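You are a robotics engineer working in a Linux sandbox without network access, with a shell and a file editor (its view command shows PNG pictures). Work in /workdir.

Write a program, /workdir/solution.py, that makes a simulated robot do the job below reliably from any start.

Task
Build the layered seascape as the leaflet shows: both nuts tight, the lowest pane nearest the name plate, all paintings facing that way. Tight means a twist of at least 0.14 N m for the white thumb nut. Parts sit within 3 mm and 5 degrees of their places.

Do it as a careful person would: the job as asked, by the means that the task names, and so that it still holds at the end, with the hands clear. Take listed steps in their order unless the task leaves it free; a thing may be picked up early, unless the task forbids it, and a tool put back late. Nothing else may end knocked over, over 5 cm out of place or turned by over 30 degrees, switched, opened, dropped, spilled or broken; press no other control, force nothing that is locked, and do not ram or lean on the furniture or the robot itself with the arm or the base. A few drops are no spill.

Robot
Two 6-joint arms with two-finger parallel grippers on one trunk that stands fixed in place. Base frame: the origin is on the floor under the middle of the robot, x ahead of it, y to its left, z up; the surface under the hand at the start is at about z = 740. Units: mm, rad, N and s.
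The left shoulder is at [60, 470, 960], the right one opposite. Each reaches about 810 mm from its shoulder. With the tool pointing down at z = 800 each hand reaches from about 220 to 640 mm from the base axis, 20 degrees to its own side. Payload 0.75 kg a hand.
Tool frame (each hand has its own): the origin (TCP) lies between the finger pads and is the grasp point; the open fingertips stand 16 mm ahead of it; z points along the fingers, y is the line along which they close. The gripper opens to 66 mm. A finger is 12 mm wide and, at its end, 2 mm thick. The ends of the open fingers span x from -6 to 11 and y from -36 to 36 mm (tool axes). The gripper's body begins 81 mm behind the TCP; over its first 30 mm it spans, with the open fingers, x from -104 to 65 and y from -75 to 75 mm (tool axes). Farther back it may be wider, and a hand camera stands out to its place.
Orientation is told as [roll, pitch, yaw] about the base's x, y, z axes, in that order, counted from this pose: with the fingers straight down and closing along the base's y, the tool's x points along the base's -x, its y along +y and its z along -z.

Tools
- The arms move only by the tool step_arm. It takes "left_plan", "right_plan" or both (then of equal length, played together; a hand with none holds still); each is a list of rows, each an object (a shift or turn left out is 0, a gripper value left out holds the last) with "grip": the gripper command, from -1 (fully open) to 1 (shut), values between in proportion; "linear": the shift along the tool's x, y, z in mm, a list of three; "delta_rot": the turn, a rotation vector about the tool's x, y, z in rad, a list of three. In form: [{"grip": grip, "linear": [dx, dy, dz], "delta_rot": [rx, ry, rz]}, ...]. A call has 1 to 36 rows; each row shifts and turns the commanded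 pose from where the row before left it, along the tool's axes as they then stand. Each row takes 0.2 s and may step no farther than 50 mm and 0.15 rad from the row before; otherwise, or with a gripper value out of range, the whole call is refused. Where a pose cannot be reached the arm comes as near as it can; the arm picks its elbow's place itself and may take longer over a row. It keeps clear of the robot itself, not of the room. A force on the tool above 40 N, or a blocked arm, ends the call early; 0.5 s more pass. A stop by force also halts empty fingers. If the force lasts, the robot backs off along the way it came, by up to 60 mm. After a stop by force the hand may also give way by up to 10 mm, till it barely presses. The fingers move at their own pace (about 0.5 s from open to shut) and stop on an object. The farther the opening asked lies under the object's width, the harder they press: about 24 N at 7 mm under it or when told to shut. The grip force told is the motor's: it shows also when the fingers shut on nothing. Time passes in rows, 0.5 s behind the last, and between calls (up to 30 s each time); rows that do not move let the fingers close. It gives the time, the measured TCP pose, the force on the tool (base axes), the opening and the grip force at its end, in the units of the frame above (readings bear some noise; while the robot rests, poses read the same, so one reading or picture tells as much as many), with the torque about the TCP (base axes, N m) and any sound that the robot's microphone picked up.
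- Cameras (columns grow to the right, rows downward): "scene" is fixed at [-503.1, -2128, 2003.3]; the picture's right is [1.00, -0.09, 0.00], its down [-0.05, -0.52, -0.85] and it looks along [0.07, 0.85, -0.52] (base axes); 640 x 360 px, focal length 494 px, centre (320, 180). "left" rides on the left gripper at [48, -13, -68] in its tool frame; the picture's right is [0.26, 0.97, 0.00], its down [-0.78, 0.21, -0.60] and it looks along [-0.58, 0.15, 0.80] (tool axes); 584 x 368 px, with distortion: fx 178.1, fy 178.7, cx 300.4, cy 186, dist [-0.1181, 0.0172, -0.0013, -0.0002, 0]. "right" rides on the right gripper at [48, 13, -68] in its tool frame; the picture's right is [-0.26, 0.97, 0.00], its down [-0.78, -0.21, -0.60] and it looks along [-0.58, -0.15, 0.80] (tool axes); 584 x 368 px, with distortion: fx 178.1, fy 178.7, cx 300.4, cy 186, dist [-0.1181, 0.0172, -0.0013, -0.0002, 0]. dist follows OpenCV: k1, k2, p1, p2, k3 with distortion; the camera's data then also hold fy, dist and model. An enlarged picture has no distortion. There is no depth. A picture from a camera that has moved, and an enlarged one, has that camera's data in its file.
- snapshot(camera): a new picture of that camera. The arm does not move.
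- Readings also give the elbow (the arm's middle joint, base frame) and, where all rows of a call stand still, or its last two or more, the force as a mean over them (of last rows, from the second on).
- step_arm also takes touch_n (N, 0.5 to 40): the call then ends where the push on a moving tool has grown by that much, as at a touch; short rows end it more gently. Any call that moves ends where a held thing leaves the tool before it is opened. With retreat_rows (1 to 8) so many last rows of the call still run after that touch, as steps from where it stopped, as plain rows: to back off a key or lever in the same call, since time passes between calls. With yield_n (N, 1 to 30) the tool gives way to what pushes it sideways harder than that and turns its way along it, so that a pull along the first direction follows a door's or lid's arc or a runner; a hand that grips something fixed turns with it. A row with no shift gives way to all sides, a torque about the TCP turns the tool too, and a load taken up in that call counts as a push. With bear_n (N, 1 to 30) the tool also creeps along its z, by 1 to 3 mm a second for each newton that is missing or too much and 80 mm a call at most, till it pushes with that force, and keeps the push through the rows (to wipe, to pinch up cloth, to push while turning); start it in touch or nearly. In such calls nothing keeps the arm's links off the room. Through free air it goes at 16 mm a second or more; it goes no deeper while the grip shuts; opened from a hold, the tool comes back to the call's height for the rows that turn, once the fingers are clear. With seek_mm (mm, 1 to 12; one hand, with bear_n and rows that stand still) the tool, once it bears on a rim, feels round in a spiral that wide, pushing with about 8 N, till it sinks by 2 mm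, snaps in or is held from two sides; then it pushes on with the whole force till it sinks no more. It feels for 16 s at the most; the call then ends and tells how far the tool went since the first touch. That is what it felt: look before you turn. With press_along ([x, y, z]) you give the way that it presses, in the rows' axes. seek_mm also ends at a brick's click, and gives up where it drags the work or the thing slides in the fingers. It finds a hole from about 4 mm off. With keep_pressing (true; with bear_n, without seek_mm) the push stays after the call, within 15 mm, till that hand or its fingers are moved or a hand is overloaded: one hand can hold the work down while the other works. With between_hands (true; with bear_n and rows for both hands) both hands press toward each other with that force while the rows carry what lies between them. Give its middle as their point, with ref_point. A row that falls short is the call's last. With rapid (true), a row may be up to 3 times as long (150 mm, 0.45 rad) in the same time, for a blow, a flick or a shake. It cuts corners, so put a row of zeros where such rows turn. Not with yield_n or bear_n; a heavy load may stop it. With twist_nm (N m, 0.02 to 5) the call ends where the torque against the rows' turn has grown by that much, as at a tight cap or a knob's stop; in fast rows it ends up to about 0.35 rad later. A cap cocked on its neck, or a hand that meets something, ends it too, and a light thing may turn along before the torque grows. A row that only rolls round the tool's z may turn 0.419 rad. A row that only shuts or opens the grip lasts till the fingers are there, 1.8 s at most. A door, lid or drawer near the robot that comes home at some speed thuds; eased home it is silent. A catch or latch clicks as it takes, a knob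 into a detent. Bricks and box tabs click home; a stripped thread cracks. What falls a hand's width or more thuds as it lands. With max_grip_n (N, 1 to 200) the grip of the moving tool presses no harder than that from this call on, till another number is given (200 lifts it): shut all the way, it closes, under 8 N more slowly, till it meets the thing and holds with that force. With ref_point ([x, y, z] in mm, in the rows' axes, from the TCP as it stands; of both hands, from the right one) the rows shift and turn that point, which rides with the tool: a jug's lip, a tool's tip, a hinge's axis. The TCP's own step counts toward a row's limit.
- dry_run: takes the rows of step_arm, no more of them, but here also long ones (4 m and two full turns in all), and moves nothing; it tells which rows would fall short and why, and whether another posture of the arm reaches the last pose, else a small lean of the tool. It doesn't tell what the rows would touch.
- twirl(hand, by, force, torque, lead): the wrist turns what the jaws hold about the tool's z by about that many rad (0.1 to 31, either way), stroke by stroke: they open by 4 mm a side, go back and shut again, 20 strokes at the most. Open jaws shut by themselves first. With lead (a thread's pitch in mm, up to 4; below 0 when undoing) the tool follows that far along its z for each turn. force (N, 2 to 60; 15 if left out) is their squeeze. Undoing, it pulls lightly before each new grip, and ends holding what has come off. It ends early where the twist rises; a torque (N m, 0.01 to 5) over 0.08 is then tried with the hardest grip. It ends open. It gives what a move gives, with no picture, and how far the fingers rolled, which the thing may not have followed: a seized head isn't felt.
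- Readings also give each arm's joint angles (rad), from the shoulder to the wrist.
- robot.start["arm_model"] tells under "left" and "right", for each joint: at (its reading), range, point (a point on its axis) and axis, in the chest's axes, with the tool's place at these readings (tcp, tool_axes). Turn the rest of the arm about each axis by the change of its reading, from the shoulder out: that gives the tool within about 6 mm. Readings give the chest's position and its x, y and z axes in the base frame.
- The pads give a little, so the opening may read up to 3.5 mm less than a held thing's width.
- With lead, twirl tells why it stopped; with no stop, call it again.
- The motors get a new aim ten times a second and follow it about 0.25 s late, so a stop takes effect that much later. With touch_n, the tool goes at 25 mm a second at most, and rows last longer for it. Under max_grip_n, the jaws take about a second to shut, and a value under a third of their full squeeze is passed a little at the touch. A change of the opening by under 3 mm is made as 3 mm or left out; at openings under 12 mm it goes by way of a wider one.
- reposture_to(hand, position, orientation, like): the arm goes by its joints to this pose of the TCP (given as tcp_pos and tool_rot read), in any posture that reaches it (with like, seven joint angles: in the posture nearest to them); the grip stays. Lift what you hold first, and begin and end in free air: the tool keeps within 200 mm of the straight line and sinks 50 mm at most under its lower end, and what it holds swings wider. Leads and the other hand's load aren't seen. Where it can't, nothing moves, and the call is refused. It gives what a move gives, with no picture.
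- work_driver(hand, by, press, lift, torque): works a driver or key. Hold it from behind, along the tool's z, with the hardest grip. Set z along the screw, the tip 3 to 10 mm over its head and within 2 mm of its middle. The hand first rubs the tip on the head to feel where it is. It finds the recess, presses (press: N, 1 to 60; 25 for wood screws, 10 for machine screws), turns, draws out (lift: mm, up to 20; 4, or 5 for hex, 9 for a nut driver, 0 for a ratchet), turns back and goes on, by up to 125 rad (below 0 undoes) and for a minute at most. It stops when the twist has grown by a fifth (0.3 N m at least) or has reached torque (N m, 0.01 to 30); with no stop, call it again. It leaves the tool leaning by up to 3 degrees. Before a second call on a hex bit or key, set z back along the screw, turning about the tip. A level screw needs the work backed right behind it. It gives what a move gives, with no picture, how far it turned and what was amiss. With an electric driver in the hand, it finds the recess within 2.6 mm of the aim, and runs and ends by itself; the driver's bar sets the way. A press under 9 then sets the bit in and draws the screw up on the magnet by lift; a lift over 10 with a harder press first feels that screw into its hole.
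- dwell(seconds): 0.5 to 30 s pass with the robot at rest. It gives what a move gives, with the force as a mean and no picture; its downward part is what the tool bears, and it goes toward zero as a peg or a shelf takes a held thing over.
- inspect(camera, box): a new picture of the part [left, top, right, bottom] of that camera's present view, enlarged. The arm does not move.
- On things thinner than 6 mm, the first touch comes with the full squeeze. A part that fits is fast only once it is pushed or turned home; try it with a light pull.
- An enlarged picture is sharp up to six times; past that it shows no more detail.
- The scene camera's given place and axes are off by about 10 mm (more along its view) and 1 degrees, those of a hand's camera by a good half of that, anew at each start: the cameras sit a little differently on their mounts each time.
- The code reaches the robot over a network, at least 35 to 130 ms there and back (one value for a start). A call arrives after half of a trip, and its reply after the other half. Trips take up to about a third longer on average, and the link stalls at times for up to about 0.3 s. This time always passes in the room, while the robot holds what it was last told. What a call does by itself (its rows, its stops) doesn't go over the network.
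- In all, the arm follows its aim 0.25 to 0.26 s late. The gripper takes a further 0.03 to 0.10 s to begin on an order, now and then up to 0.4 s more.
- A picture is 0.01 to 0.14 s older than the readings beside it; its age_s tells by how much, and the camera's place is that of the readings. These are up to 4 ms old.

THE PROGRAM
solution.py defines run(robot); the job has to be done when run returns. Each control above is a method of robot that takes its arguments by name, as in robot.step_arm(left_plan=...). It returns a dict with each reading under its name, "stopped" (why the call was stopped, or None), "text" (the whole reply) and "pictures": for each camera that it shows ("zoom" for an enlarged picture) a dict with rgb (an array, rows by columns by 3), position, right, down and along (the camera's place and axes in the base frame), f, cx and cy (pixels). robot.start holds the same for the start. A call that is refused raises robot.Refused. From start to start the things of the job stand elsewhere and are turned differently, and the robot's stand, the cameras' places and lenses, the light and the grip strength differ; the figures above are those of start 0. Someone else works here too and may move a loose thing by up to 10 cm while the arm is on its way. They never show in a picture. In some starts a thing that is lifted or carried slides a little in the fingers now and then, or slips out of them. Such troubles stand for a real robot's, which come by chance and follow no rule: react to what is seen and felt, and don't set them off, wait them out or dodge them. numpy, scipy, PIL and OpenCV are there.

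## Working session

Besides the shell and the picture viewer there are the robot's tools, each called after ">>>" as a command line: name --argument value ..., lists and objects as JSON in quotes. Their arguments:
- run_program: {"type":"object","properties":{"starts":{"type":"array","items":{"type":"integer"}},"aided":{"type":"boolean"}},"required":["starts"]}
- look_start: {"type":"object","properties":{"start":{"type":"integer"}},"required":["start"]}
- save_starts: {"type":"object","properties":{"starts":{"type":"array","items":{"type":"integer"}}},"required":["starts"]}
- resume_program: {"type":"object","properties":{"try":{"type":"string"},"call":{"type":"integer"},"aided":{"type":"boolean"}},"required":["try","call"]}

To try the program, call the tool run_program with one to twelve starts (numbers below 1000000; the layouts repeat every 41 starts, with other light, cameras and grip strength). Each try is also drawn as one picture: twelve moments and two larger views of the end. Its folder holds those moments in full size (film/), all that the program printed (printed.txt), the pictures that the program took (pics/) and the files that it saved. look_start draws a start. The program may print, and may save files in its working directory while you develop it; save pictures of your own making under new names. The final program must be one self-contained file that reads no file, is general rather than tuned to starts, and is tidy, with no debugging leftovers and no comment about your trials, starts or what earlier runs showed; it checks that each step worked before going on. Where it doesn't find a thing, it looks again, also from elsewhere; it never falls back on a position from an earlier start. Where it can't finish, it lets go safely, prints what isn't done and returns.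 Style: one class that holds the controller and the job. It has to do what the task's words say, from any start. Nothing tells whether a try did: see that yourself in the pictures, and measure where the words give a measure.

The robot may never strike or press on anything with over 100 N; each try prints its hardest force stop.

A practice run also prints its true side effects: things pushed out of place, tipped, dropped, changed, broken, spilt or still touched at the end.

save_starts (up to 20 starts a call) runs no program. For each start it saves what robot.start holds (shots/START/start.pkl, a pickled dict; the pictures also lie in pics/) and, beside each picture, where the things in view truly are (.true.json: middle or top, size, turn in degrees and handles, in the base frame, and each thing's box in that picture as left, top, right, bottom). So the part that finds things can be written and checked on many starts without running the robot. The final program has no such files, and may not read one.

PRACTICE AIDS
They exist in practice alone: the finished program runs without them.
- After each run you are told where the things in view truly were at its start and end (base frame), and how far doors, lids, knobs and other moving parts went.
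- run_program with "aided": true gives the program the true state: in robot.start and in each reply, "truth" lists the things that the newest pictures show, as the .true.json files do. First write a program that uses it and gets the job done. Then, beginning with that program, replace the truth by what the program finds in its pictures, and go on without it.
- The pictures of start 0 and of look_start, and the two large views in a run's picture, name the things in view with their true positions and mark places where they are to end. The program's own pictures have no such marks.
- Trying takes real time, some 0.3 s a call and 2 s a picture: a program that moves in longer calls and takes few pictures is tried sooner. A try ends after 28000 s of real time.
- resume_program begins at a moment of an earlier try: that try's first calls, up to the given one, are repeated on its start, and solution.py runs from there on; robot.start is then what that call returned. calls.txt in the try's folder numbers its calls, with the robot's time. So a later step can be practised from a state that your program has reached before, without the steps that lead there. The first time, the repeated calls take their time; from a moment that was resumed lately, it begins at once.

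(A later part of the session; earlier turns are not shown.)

>>> run_program --starts '[506,507,508,509,510,511,512,513,514,515,516,517]'

```text
start 506: the program ran to its end; ended at 677 s after 361 calls; force stops 0; side effects: none; picture: runs/042_start506/film.png
truly, at the start (base frame, mm): seascape base middle [523.0, 25.0, 778.0], turned -90.0 degrees; light bar middle [354.0, 41.0, 758.0], turned 167.0 degrees; notched rail middle [533.0, 165.0, 763.0], turned 90.0 degrees; notched rail middle [537.0, -215.0, 763.0], turned -2.0 degrees; sand pane middle [393.0, -250.0, 775.0], turned -90.0 degrees; surf pane middle [377.0, 300.0, 781.0], turned -90.0 degrees; wave pane middle [503.0, -250.0, 787.0], turned -90.0 degrees; boat pane middle [462.0, 300.0, 793.0], turned -90.0 degrees; lighthouse pane middle [547.0, 300.0, 799.0], turned -90.0 degrees; hill pane middle [618.0, -270.0, 805.0], turned -90.0 degrees; sunset pane middle [640.0, 320.0, 811.0], turned -90.0 degrees; white thumb nut middle [372.0, 148.0, 759.0], turned -7.0 degrees; white thumb nut middle [409.0, 204.0, 759.0], turned 140.0 degrees; seascape board middle [593.0, 25.0, 751.0], turned -90.0 degrees
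truly, at the end (base frame, mm): seascape base middle [435.0, 24.0, 778.0], turned -92.0 degrees; light bar middle [435.0, 24.0, 771.0], turned -92.0 degrees; notched rail middle [437.0, 89.0, 785.0], turned 88.0 degrees; notched rail middle [433.0, -41.0, 785.0], turned -92.0 degrees; sand pane middle [440.0, -120.0, 764.0], turned -93.0 degrees; surf pane middle [377.0, 300.0, 781.0], turned -90.0 degrees; wave pane middle [503.0, -250.0, 787.0], turned -90.0 degrees; boat pane middle [462.0, 300.0, 793.0], turned -90.0 degrees; lighthouse pane middle [547.0, 300.0, 799.0], turned -90.0 degrees; hill pane middle [618.0, -270.0, 805.0], turned -90.0 degrees; sunset pane middle [642.0, 320.0, 811.0], turned -90.0 degrees; white thumb nut middle [433.0, -48.0, 807.0], turned 77.0 degrees; white thumb nut middle [438.0, 95.0, 807.0], turned -40.0 degrees; teal t-shirt middle [523.0, -620.0, 770.0], its own corners (two of the hem, then the upper outer ends) [[446.0, -599.0, 742.0], [512.0, -649.0, 745.0], [511.0, -706.0, 741.0], [468.0, -531.0, 741.0]], the middle of its top edge [622.0, -645.0, 749.0], 18% lying open; blue glass block middle [625.0, 478.0, 751.0], turned 75.0 degrees
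A nut is tight: the twist on it has reached 0.28 N m.
A nut is tight: the twist on it has reached 0.31 N m.
Stopped: no finger gets under the sand pane. Not done: the sand pane, the surf pane, the wave pane, the boat pane, the lighthouse pane, the hill pane, the sunset pane, the last check.

start 507: the program ran to its end; ended at 876 s after 514 calls; force stops 0; side effects: none; picture: runs/042_start507/film.png
truly, at the start (base frame, mm): seascape base middle [532.0, 32.0, 778.0], turned -89.0 degrees; light bar middle [361.0, -61.0, 758.0], turned -169.0 degrees; notched rail middle [540.0, 171.0, 763.0], turned 91.0 degrees; notched rail middle [543.0, -107.0, 763.0], turned -89.0 degrees; sand pane middle [405.0, -245.0, 775.0], turned -89.0 degrees; surf pane middle [383.0, 305.0, 781.0], turned -89.0 degrees; wave pane middle [515.0, -244.0, 787.0], turned -89.0 degrees; boat pane middle [468.0, 306.0, 793.0], turned -89.0 degrees; lighthouse pane middle [553.0, 307.0, 799.0], turned -89.0 degrees; hill pane middle [630.0, -262.0, 805.0], turned -89.0 degrees; sunset pane middle [646.0, 328.0, 811.0], turned -89.0 degrees; white thumb nut middle [438.0, -195.0, 759.0], turned -32.0 degrees; white thumb nut middle [415.0, 205.0, 759.0], turned -178.0 degrees; seascape board middle [602.0, 33.0, 751.0], turned -89.0 degrees; seascape leaflet middle [773.0, 35.0, 883.0], turned -89.0 degrees
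truly, at the end (base frame, mm): seascape base middle [428.0, 37.0, 778.0], turned -97.0 degrees; light bar middle [428.0, 37.0, 771.0], turned -97.0 degrees; notched rail middle [436.0, 101.0, 785.0], turned 83.0 degrees; notched rail middle [421.0, -28.0, 785.0], turned -97.0 degrees; sand pane middle [363.0, 44.0, 806.0], turned -96.0 degrees; surf pane middle [385.0, 42.0, 812.0], turned -97.0 degrees; wave pane middle [406.0, 39.0, 818.0], turned -96.0 degrees; boat pane middle [427.0, 37.0, 824.0], turned -97.0 degrees; lighthouse pane middle [450.0, 34.0, 830.0], turned -97.0 degrees; hill pane middle [474.0, 31.0, 836.0], turned -97.0 degrees; sunset pane middle [494.0, 29.0, 842.0], turned -97.0 degrees; white thumb nut middle [420.0, -34.0, 807.0], turned -34.0 degrees; white thumb nut middle [437.0, 108.0, 807.0], turned 13.0 degrees; teal t-shirt middle [523.0, -620.0, 770.0], its own corners (two of the hem, then the upper outer ends) [[446.0, -599.0, 742.0], [512.0, -649.0, 745.0], [511.0, -706.0, 741.0], [468.0, -531.0, 741.0]], the middle of its top edge [622.0, -645.0, 749.0], 18% lying open; blue glass block middle [625.0, 478.0, 751.0], turned 75.0 degrees
A nut is tight: the twist on it has reached 0.29 N m.
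A nut is tight: the twist on it has reached 0.29 N m.
The seascape is built.

start 508: the program ran to its end; ended at 921 s after 513 calls; force stops 0; side effects: none; picture: runs/042_start508/film.png
truly, at the start (base frame, mm): seascape base middle [492.0, -42.0, 778.0], turned -88.0 degrees; light bar middle [342.0, -47.0, 758.0], turned 2.0 degrees; notched rail middle [497.0, 98.0, 763.0], turned 92.0 degrees; notched rail middle [507.0, -180.0, 763.0], turned -88.0 degrees; sand pane middle [371.0, -321.0, 775.0], turned -88.0 degrees; surf pane middle [337.0, 228.0, 781.0], turned -88.0 degrees; wave pane middle [481.0, -317.0, 787.0], turned -88.0 degrees; boat pane middle [422.0, 231.0, 793.0], turned -88.0 degrees; lighthouse pane middle [507.0, 234.0, 799.0], turned -88.0 degrees; hill pane middle [597.0, -333.0, 805.0], turned -88.0 degrees; sunset pane middle [599.0, 257.0, 811.0], turned -88.0 degrees; white thumb nut middle [505.0, -230.0, 759.0], turned 91.0 degrees; white thumb nut middle [386.0, 254.0, 759.0], turned -42.0 degrees; seascape board middle [562.0, -39.0, 751.0], turned -88.0 degrees; seascape leaflet middle [733.0, -33.0, 883.0], turned -88.0 degrees
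truly, at the end (base frame, mm): seascape base middle [382.0, -7.0, 778.0], turned -91.0 degrees; light bar middle [382.0, -6.0, 771.0], turned -91.0 degrees; notched rail middle [384.0, 59.0, 785.0], turned 89.0 degrees; notched rail middle [380.0, -72.0, 785.0], turned -91.0 degrees; sand pane middle [316.0, -5.0, 806.0], turned -91.0 degrees; surf pane middle [338.0, -6.0, 812.0], turned -91.0 degrees; wave pane middle [360.0, -6.0, 818.0], turned -91.0 degrees; boat pane middle [382.0, -7.0, 824.0], turned -91.0 degrees; lighthouse pane middle [404.0, -7.0, 830.0], turned -91.0 degrees; hill pane middle [426.0, -8.0, 836.0], turned -91.0 degrees; sunset pane middle [448.0, -8.0, 842.0], turned -91.0 degrees; white thumb nut middle [380.0, -78.0, 807.0], turned 22.0 degrees; white thumb nut middle [383.0, 65.0, 807.0], turned 45.0 degrees; blue glass block middle [575.0, 428.0, 751.0], turned 75.0 degrees; teal t-shirt middle [473.0, -670.0, 770.0], its own corners (two of the hem, then the upper outer ends) [[396.0, -649.0, 742.0], [462.0, -699.0, 745.0], [461.0, -756.0, 741.0], [418.0, -581.0, 741.0]], the middle of its top edge [572.0, -695.0, 749.0], 18% lying open
A nut is tight: the twist on it has reached 0.33 N m.
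A nut is tight: the twist on it has reached 0.38 N m.
The seascape is built.

start 509: the program ran to its end; ended at 990 s after 563 calls; force stops 0; side effects: none; picture: runs/042_start509/film.png
truly, at the start (base frame, mm): seascape base middle [448.0, 120.0, 778.0], turned -86.0 degrees; light bar middle [304.0, 75.0, 758.0], turned 4.0 degrees; notched rail middle [448.0, 259.0, 763.0], turned 94.0 degrees; notched rail middle [441.0, -57.0, 763.0], turned 88.0 degrees; sand pane middle [338.0, -164.0, 775.0], turned -86.0 degrees; surf pane middle [284.0, 384.0, 781.0], turned -86.0 degrees; wave pane middle [447.0, -156.0, 787.0], turned -86.0 degrees; boat pane middle [368.0, 390.0, 793.0], turned -86.0 degrees; lighthouse pane middle [453.0, 396.0, 799.0], turned -86.0 degrees; hill pane middle [563.0, -168.0, 805.0], turned -86.0 degrees; sunset pane middle [544.0, 422.0, 811.0], turned -86.0 degrees; white thumb nut middle [517.0, -129.0, 759.0], turned -38.0 degrees; white thumb nut middle [414.0, 307.0, 759.0], turned -129.0 degrees; seascape board middle [518.0, 125.0, 751.0], turned -86.0 degrees; teal t-shirt middle [423.0, -520.0, 770.0], its own corners (two of the hem, then the upper outer ends) [[346.0, -499.0, 742.0], [412.0, -549.0, 745.0], [411.0, -606.0, 741.0], [368.0, -431.0, 741.0]], the middle of its top edge [522.0, -545.0, 749.0], 18% lying open; seascape leaflet middle [689.0, 137.0, 883.0], turned -86.0 degrees
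truly, at the end (base frame, mm): seascape base middle [382.0, 44.0, 778.0], turned -93.0 degrees; light bar middle [383.0, 45.0, 771.0], turned -92.0 degrees; notched rail middle [380.0, -21.0, 785.0], turned -93.0 degrees; notched rail middle [385.0, 110.0, 785.0], turned 87.0 degrees; sand pane middle [317.0, 47.0, 806.0], turned -93.0 degrees; surf pane middle [338.0, 46.0, 812.0], turned -92.0 degrees; wave pane middle [361.0, 45.0, 818.0], turned -92.0 degrees; boat pane middle [383.0, 44.0, 824.0], turned -92.0 degrees; lighthouse pane middle [404.0, 43.0, 830.0], turned -93.0 degrees; hill pane middle [426.0, 42.0, 836.0], turned -92.0 degrees; sunset pane middle [448.0, 41.0, 842.0], turned -92.0 degrees; white thumb nut middle [379.0, -27.0, 807.0], turned 61.0 degrees; white thumb nut middle [386.0, 116.0, 807.0], turned -121.0 degrees; teal t-shirt middle [423.0, -520.0, 770.0], its own corners (two of the hem, then the upper outer ends) [[346.0, -499.0, 742.0], [412.0, -549.0, 745.0], [411.0, -606.0, 741.0], [368.0, -431.0, 741.0]], the middle of its top edge [522.0, -545.0, 749.0], 18% lying open; seascape board middle [518.0, 125.0, 751.0], turned -86.0 degrees; blue glass block middle [525.0, 578.0, 751.0], turned 75.0 degrees
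A nut is tight: the twist on it has reached 0.37 N m.
A nut is tight: the twist on it has reached 0.35 N m.
The seascape is built.

start 510: the program ran to its end; ended at 1014 s after 585 calls; force stops 0; side effects: none; picture: runs/042_start510/film.png
truly, at the start (base frame, mm): seascape base middle [508.0, -47.0, 778.0], turned -177.0 degrees; light bar middle [304.0, -105.0, 758.0], turned -3.0 degrees; notched rail middle [495.0, 117.0, 763.0], turned 89.0 degrees; notched rail middle [443.0, -177.0, 763.0], turned 92.0 degrees; sand pane middle [344.0, -294.0, 775.0], turned -91.0 degrees; surf pane middle [343.0, 256.0, 781.0], turned -91.0 degrees; wave pane middle [454.0, -297.0, 787.0], turned -91.0 degrees; boat pane middle [428.0, 254.0, 793.0], turned -91.0 degrees; lighthouse pane middle [513.0, 252.0, 799.0], turned -91.0 degrees; hill pane middle [569.0, -319.0, 805.0], turned -91.0 degrees; sunset pane middle [606.0, 270.0, 811.0], turned -91.0 degrees; white thumb nut middle [380.0, -279.0, 759.0], turned -171.0 degrees; white thumb nut middle [388.0, 326.0, 759.0], turned 110.0 degrees; seascape board middle [551.0, -24.0, 751.0], turned -91.0 degrees; seascape leaflet middle [723.0, -28.0, 883.0], turned -91.0 degrees
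truly, at the end (base frame, mm): seascape base middle [373.0, -22.0, 778.0], turned -101.0 degrees; light bar middle [373.0, -22.0, 771.0], turned -101.0 degrees; notched rail middle [386.0, 42.0, 785.0], turned 79.0 degrees; notched rail middle [361.0, -86.0, 785.0], turned -101.0 degrees; sand pane middle [309.0, -10.0, 806.0], turned -101.0 degrees; surf pane middle [330.0, -14.0, 812.0], turned -101.0 degrees; wave pane middle [352.0, -18.0, 818.0], turned -101.0 degrees; boat pane middle [373.0, -22.0, 824.0], turned -101.0 degrees; lighthouse pane middle [395.0, -26.0, 830.0], turned -101.0 degrees; hill pane middle [417.0, -31.0, 836.0], turned -101.0 degrees; sunset pane middle [438.0, -35.0, 842.0], turned -101.0 degrees; white thumb nut middle [360.0, -93.0, 807.0], turned -165.0 degrees; white thumb nut middle [387.0, 48.0, 807.0], turned -164.0 degrees; blue glass block middle [575.0, 428.0, 751.0], turned 75.0 degrees; teal t-shirt middle [473.0, -670.0, 770.0], its own corners (two of the hem, then the upper outer ends) [[396.0, -649.0, 742.0], [462.0, -699.0, 745.0], [461.0, -756.0, 741.0], [418.0, -581.0, 741.0]], the middle of its top edge [572.0, -695.0, 749.0], 18% lying open
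A nut is tight: the twist on it has reached 0.35 N m.
A nut is tight: the twist on it has reached 0.29 N m.
The seascape is built.

start 511: the program ran to its end; ended at 949 s after 534 calls; force stops 0; side effects: none; picture: runs/042_start511/film.png
truly, at the start (base frame, mm): seascape base middle [485.0, -20.0, 778.0], turned -90.0 degrees; light bar middle [313.0, -47.0, 758.0], turned 4.0 degrees; notched rail middle [495.0, 119.0, 763.0], turned 90.0 degrees; notched rail middle [495.0, -159.0, 763.0], turned -90.0 degrees; sand pane middle [355.0, -295.0, 775.0], turned -90.0 degrees; surf pane middle [340.0, 255.0, 781.0], turned -90.0 degrees; wave pane middle [465.0, -295.0, 787.0], turned -90.0 degrees; boat pane middle [425.0, 255.0, 793.0], turned -90.0 degrees; lighthouse pane middle [510.0, 255.0, 799.0], turned -90.0 degrees; hill pane middle [580.0, -315.0, 805.0], turned -90.0 degrees; sunset pane middle [603.0, 275.0, 811.0], turned -90.0 degrees; white thumb nut middle [417.0, 356.0, 759.0], turned -9.0 degrees; seascape board middle [555.0, -20.0, 751.0], turned -90.0 degrees; seascape leaflet middle [727.0, -20.0, 883.0], turned -90.0 degrees
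truly, at the end (base frame, mm): seascape base middle [395.0, 1.0, 778.0], turned -94.0 degrees; light bar middle [394.0, 1.0, 771.0], turned -94.0 degrees; notched rail middle [399.0, 66.0, 785.0], turned 86.0 degrees; notched rail middle [390.0, -65.0, 785.0], turned -94.0 degrees; sand pane middle [329.0, 5.0, 806.0], turned -94.0 degrees; surf pane middle [351.0, 4.0, 812.0], turned -94.0 degrees; wave pane middle [373.0, 2.0, 818.0], turned -94.0 degrees; boat pane middle [395.0, 1.0, 824.0], turned -94.0 degrees; lighthouse pane middle [417.0, -1.0, 830.0], turned -94.0 degrees; hill pane middle [439.0, -3.0, 836.0], turned -94.0 degrees; sunset pane middle [461.0, -4.0, 842.0], turned -94.0 degrees; white thumb nut middle [390.0, -71.0, 807.0], turned -136.0 degrees; white thumb nut middle [399.0, 72.0, 807.0], turned -127.0 degrees; blue glass block middle [575.0, 428.0, 751.0], turned 75.0 degrees; green glass block middle [572.0, 543.0, 751.0], turned -15.0 degrees; blue glass block middle [658.0, 427.0, 751.0], turned -100.0 degrees
A nut is tight: the twist on it has reached 0.30 N m.
A nut is tight: the twist on it has reached 0.34 N m.
The seascape is built.

start 512: the program ran to its end; ended at 1117 s after 643 calls; force stops 0; side effects: none; picture: runs/042_start512/film.png
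truly, at the start (base frame, mm): seascape base middle [474.0, 180.0, 778.0], turned -90.0 degrees; light bar middle [328.0, 205.0, 758.0], turned 172.0 degrees; notched rail middle [485.0, 319.0, 763.0], turned 90.0 degrees; notched rail middle [483.0, 41.0, 763.0], turned -90.0 degrees; sand pane middle [342.0, -94.0, 775.0], turned -90.0 degrees; surf pane middle [331.0, 456.0, 781.0], turned -90.0 degrees; wave pane middle [452.0, -95.0, 787.0], turned -90.0 degrees; boat pane middle [416.0, 455.0, 793.0], turned -90.0 degrees; lighthouse pane middle [501.0, 455.0, 799.0], turned -90.0 degrees; hill pane middle [566.0, -116.0, 805.0], turned -90.0 degrees; sunset pane middle [594.0, 474.0, 811.0], turned -90.0 degrees; white thumb nut middle [285.0, 53.0, 759.0], turned -82.0 degrees; white thumb nut middle [326.0, 89.0, 759.0], turned -125.0 degrees; seascape board middle [544.0, 179.0, 751.0], turned -90.0 degrees; seascape leaflet middle [715.0, 178.0, 883.0], turned -90.0 degrees
truly, at the end (base frame, mm): seascape base middle [368.0, 107.0, 778.0], turned -91.0 degrees; light bar middle [369.0, 107.0, 771.0], turned 89.0 degrees; notched rail middle [370.0, 172.0, 785.0], turned 89.0 degrees; notched rail middle [368.0, 41.0, 785.0], turned -91.0 degrees; sand pane middle [303.0, 108.0, 806.0], turned -91.0 degrees; surf pane middle [325.0, 107.0, 812.0], turned -91.0 degrees; wave pane middle [347.0, 107.0, 818.0], turned -91.0 degrees; boat pane middle [368.0, 107.0, 824.0], turned -91.0 degrees; lighthouse pane middle [391.0, 106.0, 830.0], turned -91.0 degrees; hill pane middle [413.0, 106.0, 836.0], turned -91.0 degrees; sunset pane middle [435.0, 106.0, 842.0], turned -91.0 degrees; white thumb nut middle [370.0, 178.0, 807.0], turned 20.0 degrees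; white thumb nut middle [367.0, 35.0, 807.0], turned -140.0 degrees; teal t-shirt middle [473.0, -470.0, 770.0], its own corners (two of the hem, then the upper outer ends) [[396.0, -449.0, 742.0], [462.0, -499.0, 745.0], [461.0, -556.0, 741.0], [418.0, -381.0, 741.0]], the middle of its top edge [572.0, -495.0, 749.0], 18% lying open; seascape board middle [544.0, 179.0, 751.0], turned -90.0 degrees
A nut is tight: the twist on it has reached 0.32 N m.
A nut is tight: the twist on it has reached 0.38 N m.
The seascape is built.

start 513: the program ran to its end; ended at 830 s after 491 calls; force stops 0; side effects: none; picture: runs/042_start513/film.png
truly, at the start (base frame, mm): seascape base middle [481.0, -36.0, 778.0], turned -90.0 degrees; light bar middle [310.0, 88.0, 758.0], turned 14.0 degrees; notched rail middle [492.0, 104.0, 763.0], turned 90.0 degrees; notched rail middle [496.0, -187.0, 763.0], turned -76.0 degrees; sand pane middle [350.0, -310.0, 775.0], turned -90.0 degrees; surf pane middle [337.0, 240.0, 781.0], turned -90.0 degrees; wave pane middle [460.0, -310.0, 787.0], turned -90.0 degrees; boat pane middle [422.0, 240.0, 793.0], turned -90.0 degrees; lighthouse pane middle [507.0, 239.0, 799.0], turned -90.0 degrees; hill pane middle [575.0, -331.0, 805.0], turned -90.0 degrees; sunset pane middle [600.0, 259.0, 811.0], turned -90.0 degrees; white thumb nut middle [297.0, -282.0, 759.0], turned -56.0 degrees; white thumb nut middle [377.0, 316.0, 759.0], turned 124.0 degrees; seascape board middle [551.0, -36.0, 751.0], turned -90.0 degrees
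truly, at the end (base frame, mm): seascape base middle [372.0, 4.0, 778.0], turned -94.0 degrees; light bar middle [372.0, 4.0, 771.0], turned -94.0 degrees; notched rail middle [376.0, 69.0, 785.0], turned 86.0 degrees; notched rail middle [368.0, -62.0, 785.0], turned -94.0 degrees; sand pane middle [306.0, 8.0, 806.0], turned -93.0 degrees; surf pane middle [329.0, 6.0, 812.0], turned -93.0 degrees; wave pane middle [350.0, 5.0, 818.0], turned -93.0 degrees; boat pane middle [372.0, 4.0, 824.0], turned -93.0 degrees; lighthouse pane middle [394.0, 2.0, 830.0], turned -93.0 degrees; hill pane middle [416.0, 0.0, 836.0], turned -93.0 degrees; sunset pane middle [438.0, -1.0, 842.0], turned -93.0 degrees; white thumb nut middle [368.0, -68.0, 807.0], turned 111.0 degrees; white thumb nut middle [377.0, 75.0, 807.0], turned -136.0 degrees; blue glass block middle [575.0, 428.0, 751.0], turned 75.0 degrees; green glass block middle [572.0, 543.0, 751.0], turned -15.0 degrees; teal t-shirt middle [474.0, -670.0, 770.0], its own corners (two of the hem, then the upper outer ends) [[396.0, -649.0, 742.0], [462.0, -699.0, 745.0], [461.0, -756.0, 741.0], [419.0, -581.0, 741.0]], the middle of its top edge [572.0, -695.0, 749.0], 18% lying open
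A nut is tight: the twist on it has reached 0.35 N m.
A nut is tight: the twist on it has reached 0.35 N m.
The seascape is built.

start 514: the program ran to its end; ended at 892 s after 513 calls; force stops 0; side effects: none; picture: runs/042_start514/film.png
truly, at the start (base frame, mm): seascape base middle [484.0, 30.0, 778.0], turned -88.0 degrees; light bar middle [352.0, -14.0, 758.0], turned 4.0 degrees; notched rail middle [490.0, 169.0, 763.0], turned 92.0 degrees; notched rail middle [498.0, -109.0, 763.0], turned -88.0 degrees; sand pane middle [362.0, -249.0, 775.0], turned -88.0 degrees; surf pane middle [331.0, 301.0, 781.0], turned -88.0 degrees; wave pane middle [472.0, -246.0, 787.0], turned -88.0 degrees; boat pane middle [416.0, 303.0, 793.0], turned -88.0 degrees; lighthouse pane middle [501.0, 305.0, 799.0], turned -88.0 degrees; hill pane middle [587.0, -262.0, 805.0], turned -88.0 degrees; sunset pane middle [593.0, 328.0, 811.0], turned -88.0 degrees; white thumb nut middle [407.0, -164.0, 759.0], turned -111.0 degrees; white thumb nut middle [313.0, 141.0, 759.0], turned -162.0 degrees; seascape board middle [554.0, 32.0, 751.0], turned -88.0 degrees
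truly, at the end (base frame, mm): seascape base middle [394.0, 21.0, 778.0], turned -89.0 degrees; light bar middle [394.0, 21.0, 771.0], turned 90.0 degrees; notched rail middle [393.0, 86.0, 785.0], turned 90.0 degrees; notched rail middle [395.0, -45.0, 785.0], turned -89.0 degrees; sand pane middle [328.0, 20.0, 806.0], turned -89.0 degrees; surf pane middle [350.0, 20.0, 812.0], turned -89.0 degrees; wave pane middle [372.0, 20.0, 818.0], turned -89.0 degrees; boat pane middle [394.0, 21.0, 824.0], turned -89.0 degrees; lighthouse pane middle [416.0, 21.0, 830.0], turned -89.0 degrees; hill pane middle [438.0, 21.0, 836.0], turned -89.0 degrees; sunset pane middle [460.0, 21.0, 842.0], turned -89.0 degrees; white thumb nut middle [395.0, -51.0, 807.0], turned -110.0 degrees; white thumb nut middle [393.0, 92.0, 807.0], turned -163.0 degrees; teal t-shirt middle [473.0, -570.0, 770.0], its own corners (two of the hem, then the upper outer ends) [[396.0, -549.0, 742.0], [462.0, -599.0, 745.0], [461.0, -656.0, 741.0], [418.0, -481.0, 741.0]], the middle of its top edge [572.0, -595.0, 749.0], 18% lying open; blue glass block middle [575.0, 528.0, 751.0], turned 75.0 degrees
A nut is tight: the twist on it has reached 0.38 N m.
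A nut is tight: the twist on it has reached 0.38 N m.
The seascape is built.

start 515: the program ran to its end; ended at 1185 s after 660 calls; force stops 0; side effects: none; picture: runs/042_start515/film.png
truly, at the start (base frame, mm): seascape base middle [502.0, 53.0, 778.0], turned -96.0 degrees; light bar middle [333.0, 48.0, 758.0], turned 1.0 degrees; notched rail middle [370.0, 205.0, 763.0], turned 100.0 degrees; notched rail middle [497.0, -88.0, 763.0], turned -89.0 degrees; sand pane middle [360.0, -227.0, 775.0], turned -89.0 degrees; surf pane middle [332.0, 323.0, 781.0], turned -89.0 degrees; wave pane middle [470.0, -224.0, 787.0], turned -89.0 degrees; boat pane middle [417.0, 325.0, 793.0], turned -89.0 degrees; lighthouse pane middle [502.0, 326.0, 799.0], turned -89.0 degrees; hill pane middle [585.0, -242.0, 805.0], turned -89.0 degrees; sunset pane middle [594.0, 349.0, 811.0], turned -89.0 degrees; white thumb nut middle [311.0, -163.0, 759.0], turned 100.0 degrees; white thumb nut middle [389.0, 319.0, 759.0], turned -93.0 degrees; seascape board middle [553.0, 53.0, 751.0], turned -89.0 degrees
truly, at the end (base frame, mm): seascape base middle [391.0, 22.0, 778.0], turned -98.0 degrees; light bar middle [392.0, 22.0, 771.0], turned 82.0 degrees; notched rail middle [400.0, 87.0, 785.0], turned 83.0 degrees; notched rail middle [383.0, -43.0, 785.0], turned -97.0 degrees; sand pane middle [326.0, 31.0, 806.0], turned -97.0 degrees; surf pane middle [348.0, 28.0, 812.0], turned -97.0 degrees; wave pane middle [370.0, 25.0, 818.0], turned -97.0 degrees; boat pane middle [391.0, 22.0, 824.0], turned -97.0 degrees; lighthouse pane middle [413.0, 19.0, 830.0], turned -97.0 degrees; hill pane middle [435.0, 16.0, 836.0], turned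 -97.0 degrees; sunset pane middle [460.0, 13.0, 842.0], turned -97.0 degrees; white thumb nut middle [382.0, -49.0, 807.0], turned 112.0 degrees; white thumb nut middle [401.0, 93.0, 807.0], turned -47.0 degrees; teal t-shirt middle [473.0, -570.0, 770.0], its own corners (two of the hem, then the upper outer ends) [[396.0, -549.0, 742.0], [462.0, -599.0, 745.0], [461.0, -656.0, 741.0], [418.0, -481.0, 741.0]], the middle of its top edge [572.0, -595.0, 749.0], 18% lying open; blue glass block middle [575.0, 528.0, 751.0], turned 75.0 degrees
A nut is tight: the twist on it has reached 0.38 N m.
A nut is tight: the twist on it has reached 0.27 N m.
Stopped: the panes aren't all seen to stand upright in their notches. Not done: the last check.

start 516: the program ran to its end; ended at 1204 s after 671 calls; force stops 0; side effects: none; picture: runs/042_start516/film.png
truly, at the start (base frame, mm): seascape base middle [433.0, 40.0, 778.0], turned 90.0 degrees; light bar middle [434.0, 278.0, 758.0], turned -10.0 degrees; notched rail middle [545.0, 169.0, 763.0], turned 90.0 degrees; notched rail middle [514.0, -133.0, 763.0], turned 85.0 degrees; sand pane middle [405.0, -245.0, 775.0], turned -90.0 degrees; surf pane middle [390.0, 305.0, 781.0], turned -90.0 degrees; wave pane middle [515.0, -245.0, 787.0], turned -90.0 degrees; boat pane middle [475.0, 305.0, 793.0], turned -90.0 degrees; lighthouse pane middle [560.0, 305.0, 799.0], turned -90.0 degrees; hill pane middle [630.0, -265.0, 805.0], turned -90.0 degrees; sunset pane middle [653.0, 325.0, 811.0], turned -90.0 degrees; white thumb nut middle [564.0, -221.0, 759.0], turned 149.0 degrees; white thumb nut middle [421.0, 167.0, 759.0], turned -38.0 degrees; seascape board middle [605.0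, 30.0, 751.0], turned -90.0 degrees; teal t-shirt middle [523.0, -620.0, 770.0], its own corners (two of the hem, then the upper outer ends) [[446.0, -599.0, 742.0], [512.0, -649.0, 745.0], [511.0, -706.0, 741.0], [468.0, -531.0, 741.0]], the middle of its top edge [622.0, -645.0, 749.0], 18% lying open
truly, at the end (base frame, mm): seascape base middle [441.0, 19.0, 778.0], turned -79.0 degrees; light bar middle [441.0, 19.0, 771.0], turned 101.0 degrees; notched rail middle [454.0, -45.0, 785.0], turned -79.0 degrees; notched rail middle [429.0, 83.0, 785.0], turned 101.0 degrees; sand pane middle [377.0, 6.0, 806.0], turned -79.0 degrees; surf pane middle [398.0, 11.0, 812.0], turned -79.0 degrees; wave pane middle [420.0, 15.0, 818.0], turned -79.0 degrees; boat pane middle [441.0, 19.0, 824.0], turned -79.0 degrees; lighthouse pane middle [463.0, 23.0, 830.0], turned -79.0 degrees; hill pane middle [485.0, 27.0, 836.0], turned -79.0 degrees; sunset pane middle [506.0, 32.0, 842.0], turned -79.0 degrees; white thumb nut middle [455.0, -51.0, 807.0], turned 152.0 degrees; white thumb nut middle [428.0, 89.0, 807.0], turned 146.0 degrees; teal t-shirt middle [523.0, -620.0, 770.0], its own corners (two of the hem, then the upper outer ends) [[446.0, -599.0, 742.0], [512.0, -649.0, 745.0], [511.0, -706.0, 741.0], [468.0, -531.0, 741.0]], the middle of its top edge [622.0, -645.0, 749.0], 18% lying open; blue glass block middle [625.0, 478.0, 751.0], turned 75.0 degrees
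A nut is tight: the twist on it has reached 0.29 N m.
A nut is tight: the twist on it has reached 0.32 N m.
The seascape is built.

start 517: the program ran to its end; ended at 1095 s after 610 calls; force stops 0; side effects: none; picture: runs/042_start517/film.png
truly, at the start (base frame, mm): seascape base middle [483.0, 19.0, 778.0], turned -90.0 degrees; light bar middle [335.0, 83.0, 758.0], turned 171.0 degrees; notched rail middle [494.0, 158.0, 763.0], turned 90.0 degrees; notched rail middle [493.0, -120.0, 763.0], turned -90.0 degrees; sand pane middle [353.0, -256.0, 775.0], turned -90.0 degrees; surf pane middle [339.0, 294.0, 781.0], turned -90.0 degrees; wave pane middle [463.0, -256.0, 787.0], turned -90.0 degrees; boat pane middle [424.0, 294.0, 793.0], turned -90.0 degrees; lighthouse pane middle [509.0, 294.0, 799.0], turned -90.0 degrees; hill pane middle [578.0, -276.0, 805.0], turned -90.0 degrees; sunset pane middle [601.0, 314.0, 811.0], turned -90.0 degrees; white thumb nut middle [361.0, -146.0, 759.0], turned -128.0 degrees; white thumb nut middle [293.0, -59.0, 759.0], turned -101.0 degrees; seascape board middle [553.0, 19.0, 751.0], turned -90.0 degrees; seascape leaflet middle [725.0, 19.0, 883.0], turned -90.0 degrees
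truly, at the end (base frame, mm): seascape base middle [388.0, 27.0, 778.0], turned -92.0 degrees; light bar middle [387.0, 28.0, 771.0], turned 88.0 degrees; notched rail middle [390.0, 93.0, 785.0], turned 88.0 degrees; notched rail middle [386.0, -38.0, 785.0], turned -92.0 degrees; sand pane middle [322.0, 30.0, 806.0], turned -92.0 degrees; surf pane middle [344.0, 29.0, 812.0], turned -91.0 degrees; wave pane middle [366.0, 28.0, 818.0], turned -92.0 degrees; boat pane middle [388.0, 28.0, 824.0], turned -92.0 degrees; lighthouse pane middle [410.0, 27.0, 830.0], turned -92.0 degrees; hill pane middle [432.0, 26.0, 836.0], turned -92.0 degrees; sunset pane middle [454.0, 25.0, 842.0], turned -92.0 degrees; white thumb nut middle [385.0, -44.0, 807.0], turned -28.0 degrees; white thumb nut middle [391.0, 99.0, 807.0], turned -53.0 degrees; blue glass block middle [575.0, 478.0, 751.0], turned 75.0 degrees; teal t-shirt middle [473.0, -620.0, 770.0], its own corners (two of the hem, then the upper outer ends) [[396.0, -599.0, 742.0], [462.0, -649.0, 745.0], [461.0, -706.0, 741.0], [418.0, -531.0, 741.0]], the middle of its top edge [572.0, -645.0, 749.0], 18% lying open
A nut is tight: the twist on it has reached 0.30 N m.
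A nut is tight: the twist on it has reached 0.33 N m.
The seascape is built.
```

View /workdir/runs/042_start506/film.png

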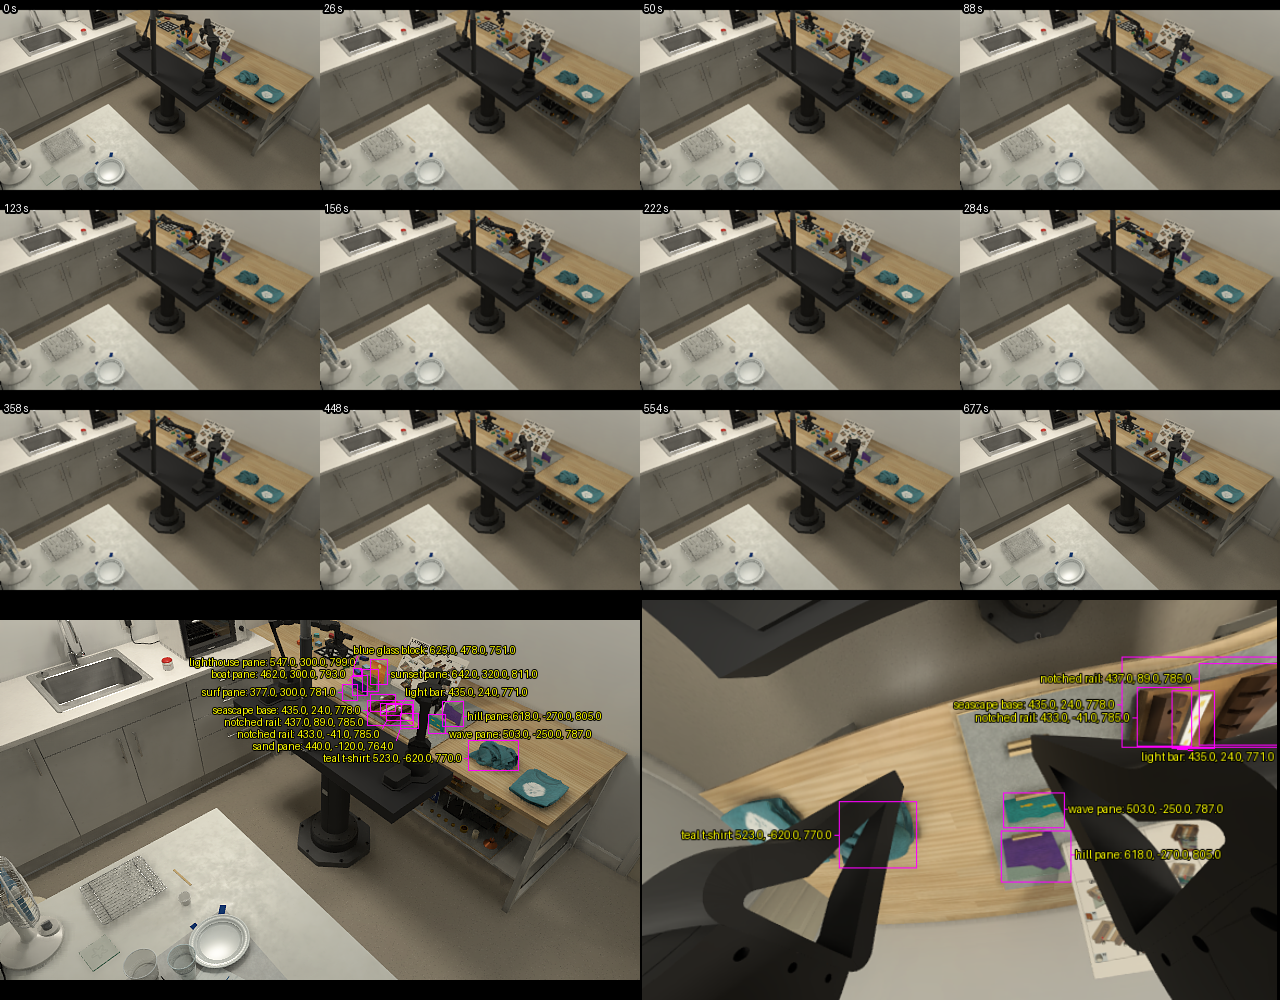

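```bash
cd /workdir; ls runs/042_start506; tail -62 runs/042_start506/calls.txt | cut -c1-150; ls runs/042_start506/pics | tail -22
```

```text
calls.txt
film
film.png
pics
printed.txt
solution.py
300 558.7 s step_arm
301 558.8 s snapshot
302 560.6 s step_arm
303 561.6 s step_arm
304 562.6 s step_arm
305 563.9 s step_arm
306 565.3 s step_arm
307 568.4 s step_arm
308 569.4 s step_arm
309 570.8 s step_arm
310 571.8 s reposture_to
311 575.4 s step_arm
312 575.5 s snapshot
313 580.4 s step_arm
314 580.4 s snapshot
315 584.4 s step_arm
316 584.5 s snapshot
317 588.6 s step_arm
318 588.7 s snapshot
319 596.1 s step_arm
320 596.2 s snapshot
321 600.1 s step_arm
322 602.8 s step_arm
323 602.9 s snapshot
324 605.7 s step_arm
325 609.5 s step_arm
326 609.6 s snapshot
327 616.7 s step_arm
328 616.8 s snapshot
329 623.8 s step_arm
330 625.0 s step_arm
331 625.1 s snapshot
332 628.2 s step_arm
333 628.3 s snapshot
334 630.9 s step_arm
335 631.0 s snapshot
336 634.9 s step_arm
337 635.0 s snapshot
338 637.9 s step_arm
339 638.0 s snapshot
340 640.9 s step_arm
341 641.0 s snapshot
342 643.8 s step_arm
343 643.9 s snapshot
344 645.9 s step_arm
345 647.1 s step_arm
346 647.2 s snapshot
347 650.3 s step_arm
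348 650.4 s snapshot
349 653.0 s step_arm
350 653.1 s snapshot
351 657.0 s step_arm
352 657.1 s snapshot
353 659.9 s step_arm
354 660.0 s snapshot
355 662.9 s step_arm
356 663.0 s snapshot
357 665.9 s step_arm
358 666.0 s snapshot
359 668.0 s step_arm
360 676.5 s step_arm
361 677.3 s step_arm
380_left.json
380_left.png
382_left.json
382_left.png
384_left.json
384_left.png
386_left.json
386_left.png
389_right.json
389_right.png
392_right.json
392_right.png
394_right.json
394_right.png
396_right.json
396_right.png
398_right.json
398_right.png
400_right.json
400_right.png
402_right.json
402_right.png
```

```bash
cd /workdir; tail -150 runs/042_start515/calls.txt | cut -c1-90 | awk '{printf "%s | ", $0} NR%4==0{print ""}'; ls runs/042_start515/pics | tail -50 | tr '\n' ' '
```

```text
511 951.0 s step_arm | 512 951.1 s snapshot | 513 951.3 s inspect | 514 953.2 s step_arm | 
515 953.3 s snapshot | 516 953.4 s inspect | 517 954.9 s step_arm | 518 959.3 s step_arm | 
519 960.8 s step_arm | 520 965.4 s step_arm | 521 970.1 s step_arm | 522 971.3 s step_arm | 
523 975.9 s step_arm | 524 976.1 s snapshot | 525 976.2 s inspect | 526 978.4 s step_arm | 
527 979.5 s step_arm | 528 979.6 s snapshot | 529 979.7 s inspect | 530 981.8 s step_arm | 
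531 981.9 s snapshot | 532 982.0 s inspect | 533 983.7 s step_arm | 534 988.3 s step_arm | 
535 993.0 s step_arm | 536 997.6 s step_arm | 537 1002.2 s step_arm | 538 1002.4 s snapshot | 
539 1002.5 s inspect | 540 1003.9 s step_arm | 541 1005.5 s step_arm | 542 1005.7 s snapshot | 
543 1005.8 s inspect | 544 1010.0 s step_arm | 545 1012.8 s step_arm | 546 1012.9 s snapshot | 
547 1014.2 s reposture_to | 548 1018.0 s step_arm | 549 1018.1 s snapshot | 550 1019.8 s step_arm | 
551 1020.8 s step_arm | 552 1021.8 s step_arm | 553 1023.1 s step_arm | 554 1024.7 s step_arm | 
555 1028.3 s step_arm | 556 1034.3 s step_arm | 557 1034.4 s snapshot | 558 1034.5 s inspect | 
559 1036.7 s step_arm | 560 1036.8 s snapshot | 561 1037.0 s inspect | 562 1038.7 s step_arm | 
563 1043.1 s step_arm | 564 1044.5 s step_arm | 565 1049.2 s step_arm | 566 1050.4 s step_arm | 
567 1050.5 s snapshot | 568 1050.7 s inspect | 569 1052.7 s step_arm | 570 1054.3 s step_arm | 
571 1054.4 s snapshot | 572 1054.6 s inspect | 573 1061.1 s step_arm | 574 1063.8 s step_arm | 
575 1063.9 s inspect | 576 1066.1 s reposture_to | 577 1068.7 s step_arm | 578 1068.8 s snapshot | 
579 1070.6 s step_arm | 580 1071.6 s step_arm | 581 1072.6 s step_arm | 582 1073.9 s step_arm | 
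583 1075.6 s step_arm | 584 1078.5 s step_arm | 585 1078.7 s snapshot | 586 1081.0 s step_arm | 
587 1081.1 s inspect | 588 1083.2 s reposture_to | 589 1085.1 s step_arm | 590 1085.2 s snapshot | 
591 1086.8 s step_arm | 592 1087.9 s step_arm | 593 1088.9 s step_arm | 594 1090.5 s step_arm | 
595 1091.8 s step_arm | 596 1093.3 s step_arm | 597 1096.0 s step_arm | 598 1096.1 s snapshot | 
599 1097.4 s reposture_to | 600 1100.2 s step_arm | 601 1100.3 s snapshot | 602 1102.0 s step_arm | 
603 1103.0 s step_arm | 604 1104.0 s step_arm | 605 1105.8 s step_arm | 606 1106.9 s step_arm | 
607 1108.3 s step_arm | 608 1111.0 s step_arm | 609 1111.1 s snapshot | 610 1113.3 s step_arm | 
611 1113.4 s inspect | 612 1115.5 s reposture_to | 613 1117.8 s step_arm | 614 1117.9 s snapshot | 
615 1119.5 s step_arm | 616 1120.5 s step_arm | 617 1121.6 s step_arm | 618 1123.4 s step_arm | 
619 1124.7 s step_arm | 620 1126.2 s step_arm | 621 1129.1 s step_arm | 622 1129.2 s snapshot | 
623 1130.6 s reposture_to | 624 1133.5 s step_arm | 625 1133.6 s snapshot | 626 1135.8 s step_arm | 
627 1137.2 s step_arm | 628 1138.7 s step_arm | 629 1140.3 s step_arm | 630 1141.3 s step_arm | 
631 1142.7 s step_arm | 632 1145.5 s step_arm | 633 1145.6 s snapshot | 634 1148.0 s step_arm | 
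635 1148.1 s inspect | 636 1150.6 s reposture_to | 637 1153.0 s step_arm | 638 1153.2 s snapshot | 
639 1155.4 s step_arm | 640 1156.4 s step_arm | 641 1157.4 s step_arm | 642 1159.3 s step_arm | 
643 1160.1 s step_arm | 644 1161.5 s step_arm | 645 1164.5 s step_arm | 646 1164.6 s snapshot | 
647 1165.9 s reposture_to | 648 1168.8 s step_arm | 649 1168.9 s snapshot | 650 1170.5 s step_arm | 
651 1171.5 s step_arm | 652 1172.6 s step_arm | 653 1174.2 s step_arm | 654 1175.5 s step_arm | 
655 1176.9 s step_arm | 656 1179.9 s step_arm | 657 1180.0 s snapshot | 658 1181.3 s step_arm | 
659 1182.1 s step_arm | 660 1184.6 s step_arm | 611_zoom.json 611_zoom.png 613_left.json 613_left.png 614_zoom.json 614_zoom.png 620_left.json 620_left.png 621_zoom.json 621_zoom.png 624_left.json 624_left.png 625_zoom.json 625_zoom.png 629_zoom.json 629_zoom.png 632_left.json 632_left.png 639_left.json 639_left.png 641_zoom.json 641_zoom.png 644_left.json 644_left.png 652_left.json 652_left.png 655_left.json 655_left.png 663_left.json 663_left.png 665_zoom.json 665_zoom.png 669_left.json 669_left.png 677_left.json 677_left.png 680_left.json 680_left.png 688_left.json 688_left.png 690_zoom.json 690_zoom.png 693_left.json 693_left.png 701_left.json 701_left.png 704_left.json 704_left.png 713_left.json 713_left.png 
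```

```bash
cd /workdir; python3 - <<'E'
import cv2,glob,numpy as np
def mont(files,out,cols=3):
    ims=[]
    for f in files:
        im=cv2.resize(cv2.imread(f),(584,368)); cv2.putText(im,f.split('/')[-1][:-4],(4,16),0,0.55,(0,255,255),2); ims.append(im)
    while len(ims)%cols: ims.append(ims[0]*0)
    cv2.imwrite(out,np.vstack([np.hstack(ims[i:i+cols]) for i in range(0,len(ims),cols)]))
f=sorted(glob.glob('runs/042_start506/pics/*.png')); print([x.split('/')[-1][:-4] for x in f[-27:]])
mont(f[-25:-13],'/tmp/m506.png')
f=sorted(glob.glob('runs/042_start515/pics/*.png'))
mont(f[-18:-6],'/tmp/m515.png')
E
```

```text
['316_right', '320_right', '336_right', '339_right', '342_right', '353_right', '355_right', '358_right', '360_right', '362_right', '365_left', '368_right', '371_right', '374_left', '376_left', '378_left', '380_left', '382_left', '384_left', '386_left', '389_right', '392_right', '394_right', '396_right', '398_right', '400_right', '402_right']
```

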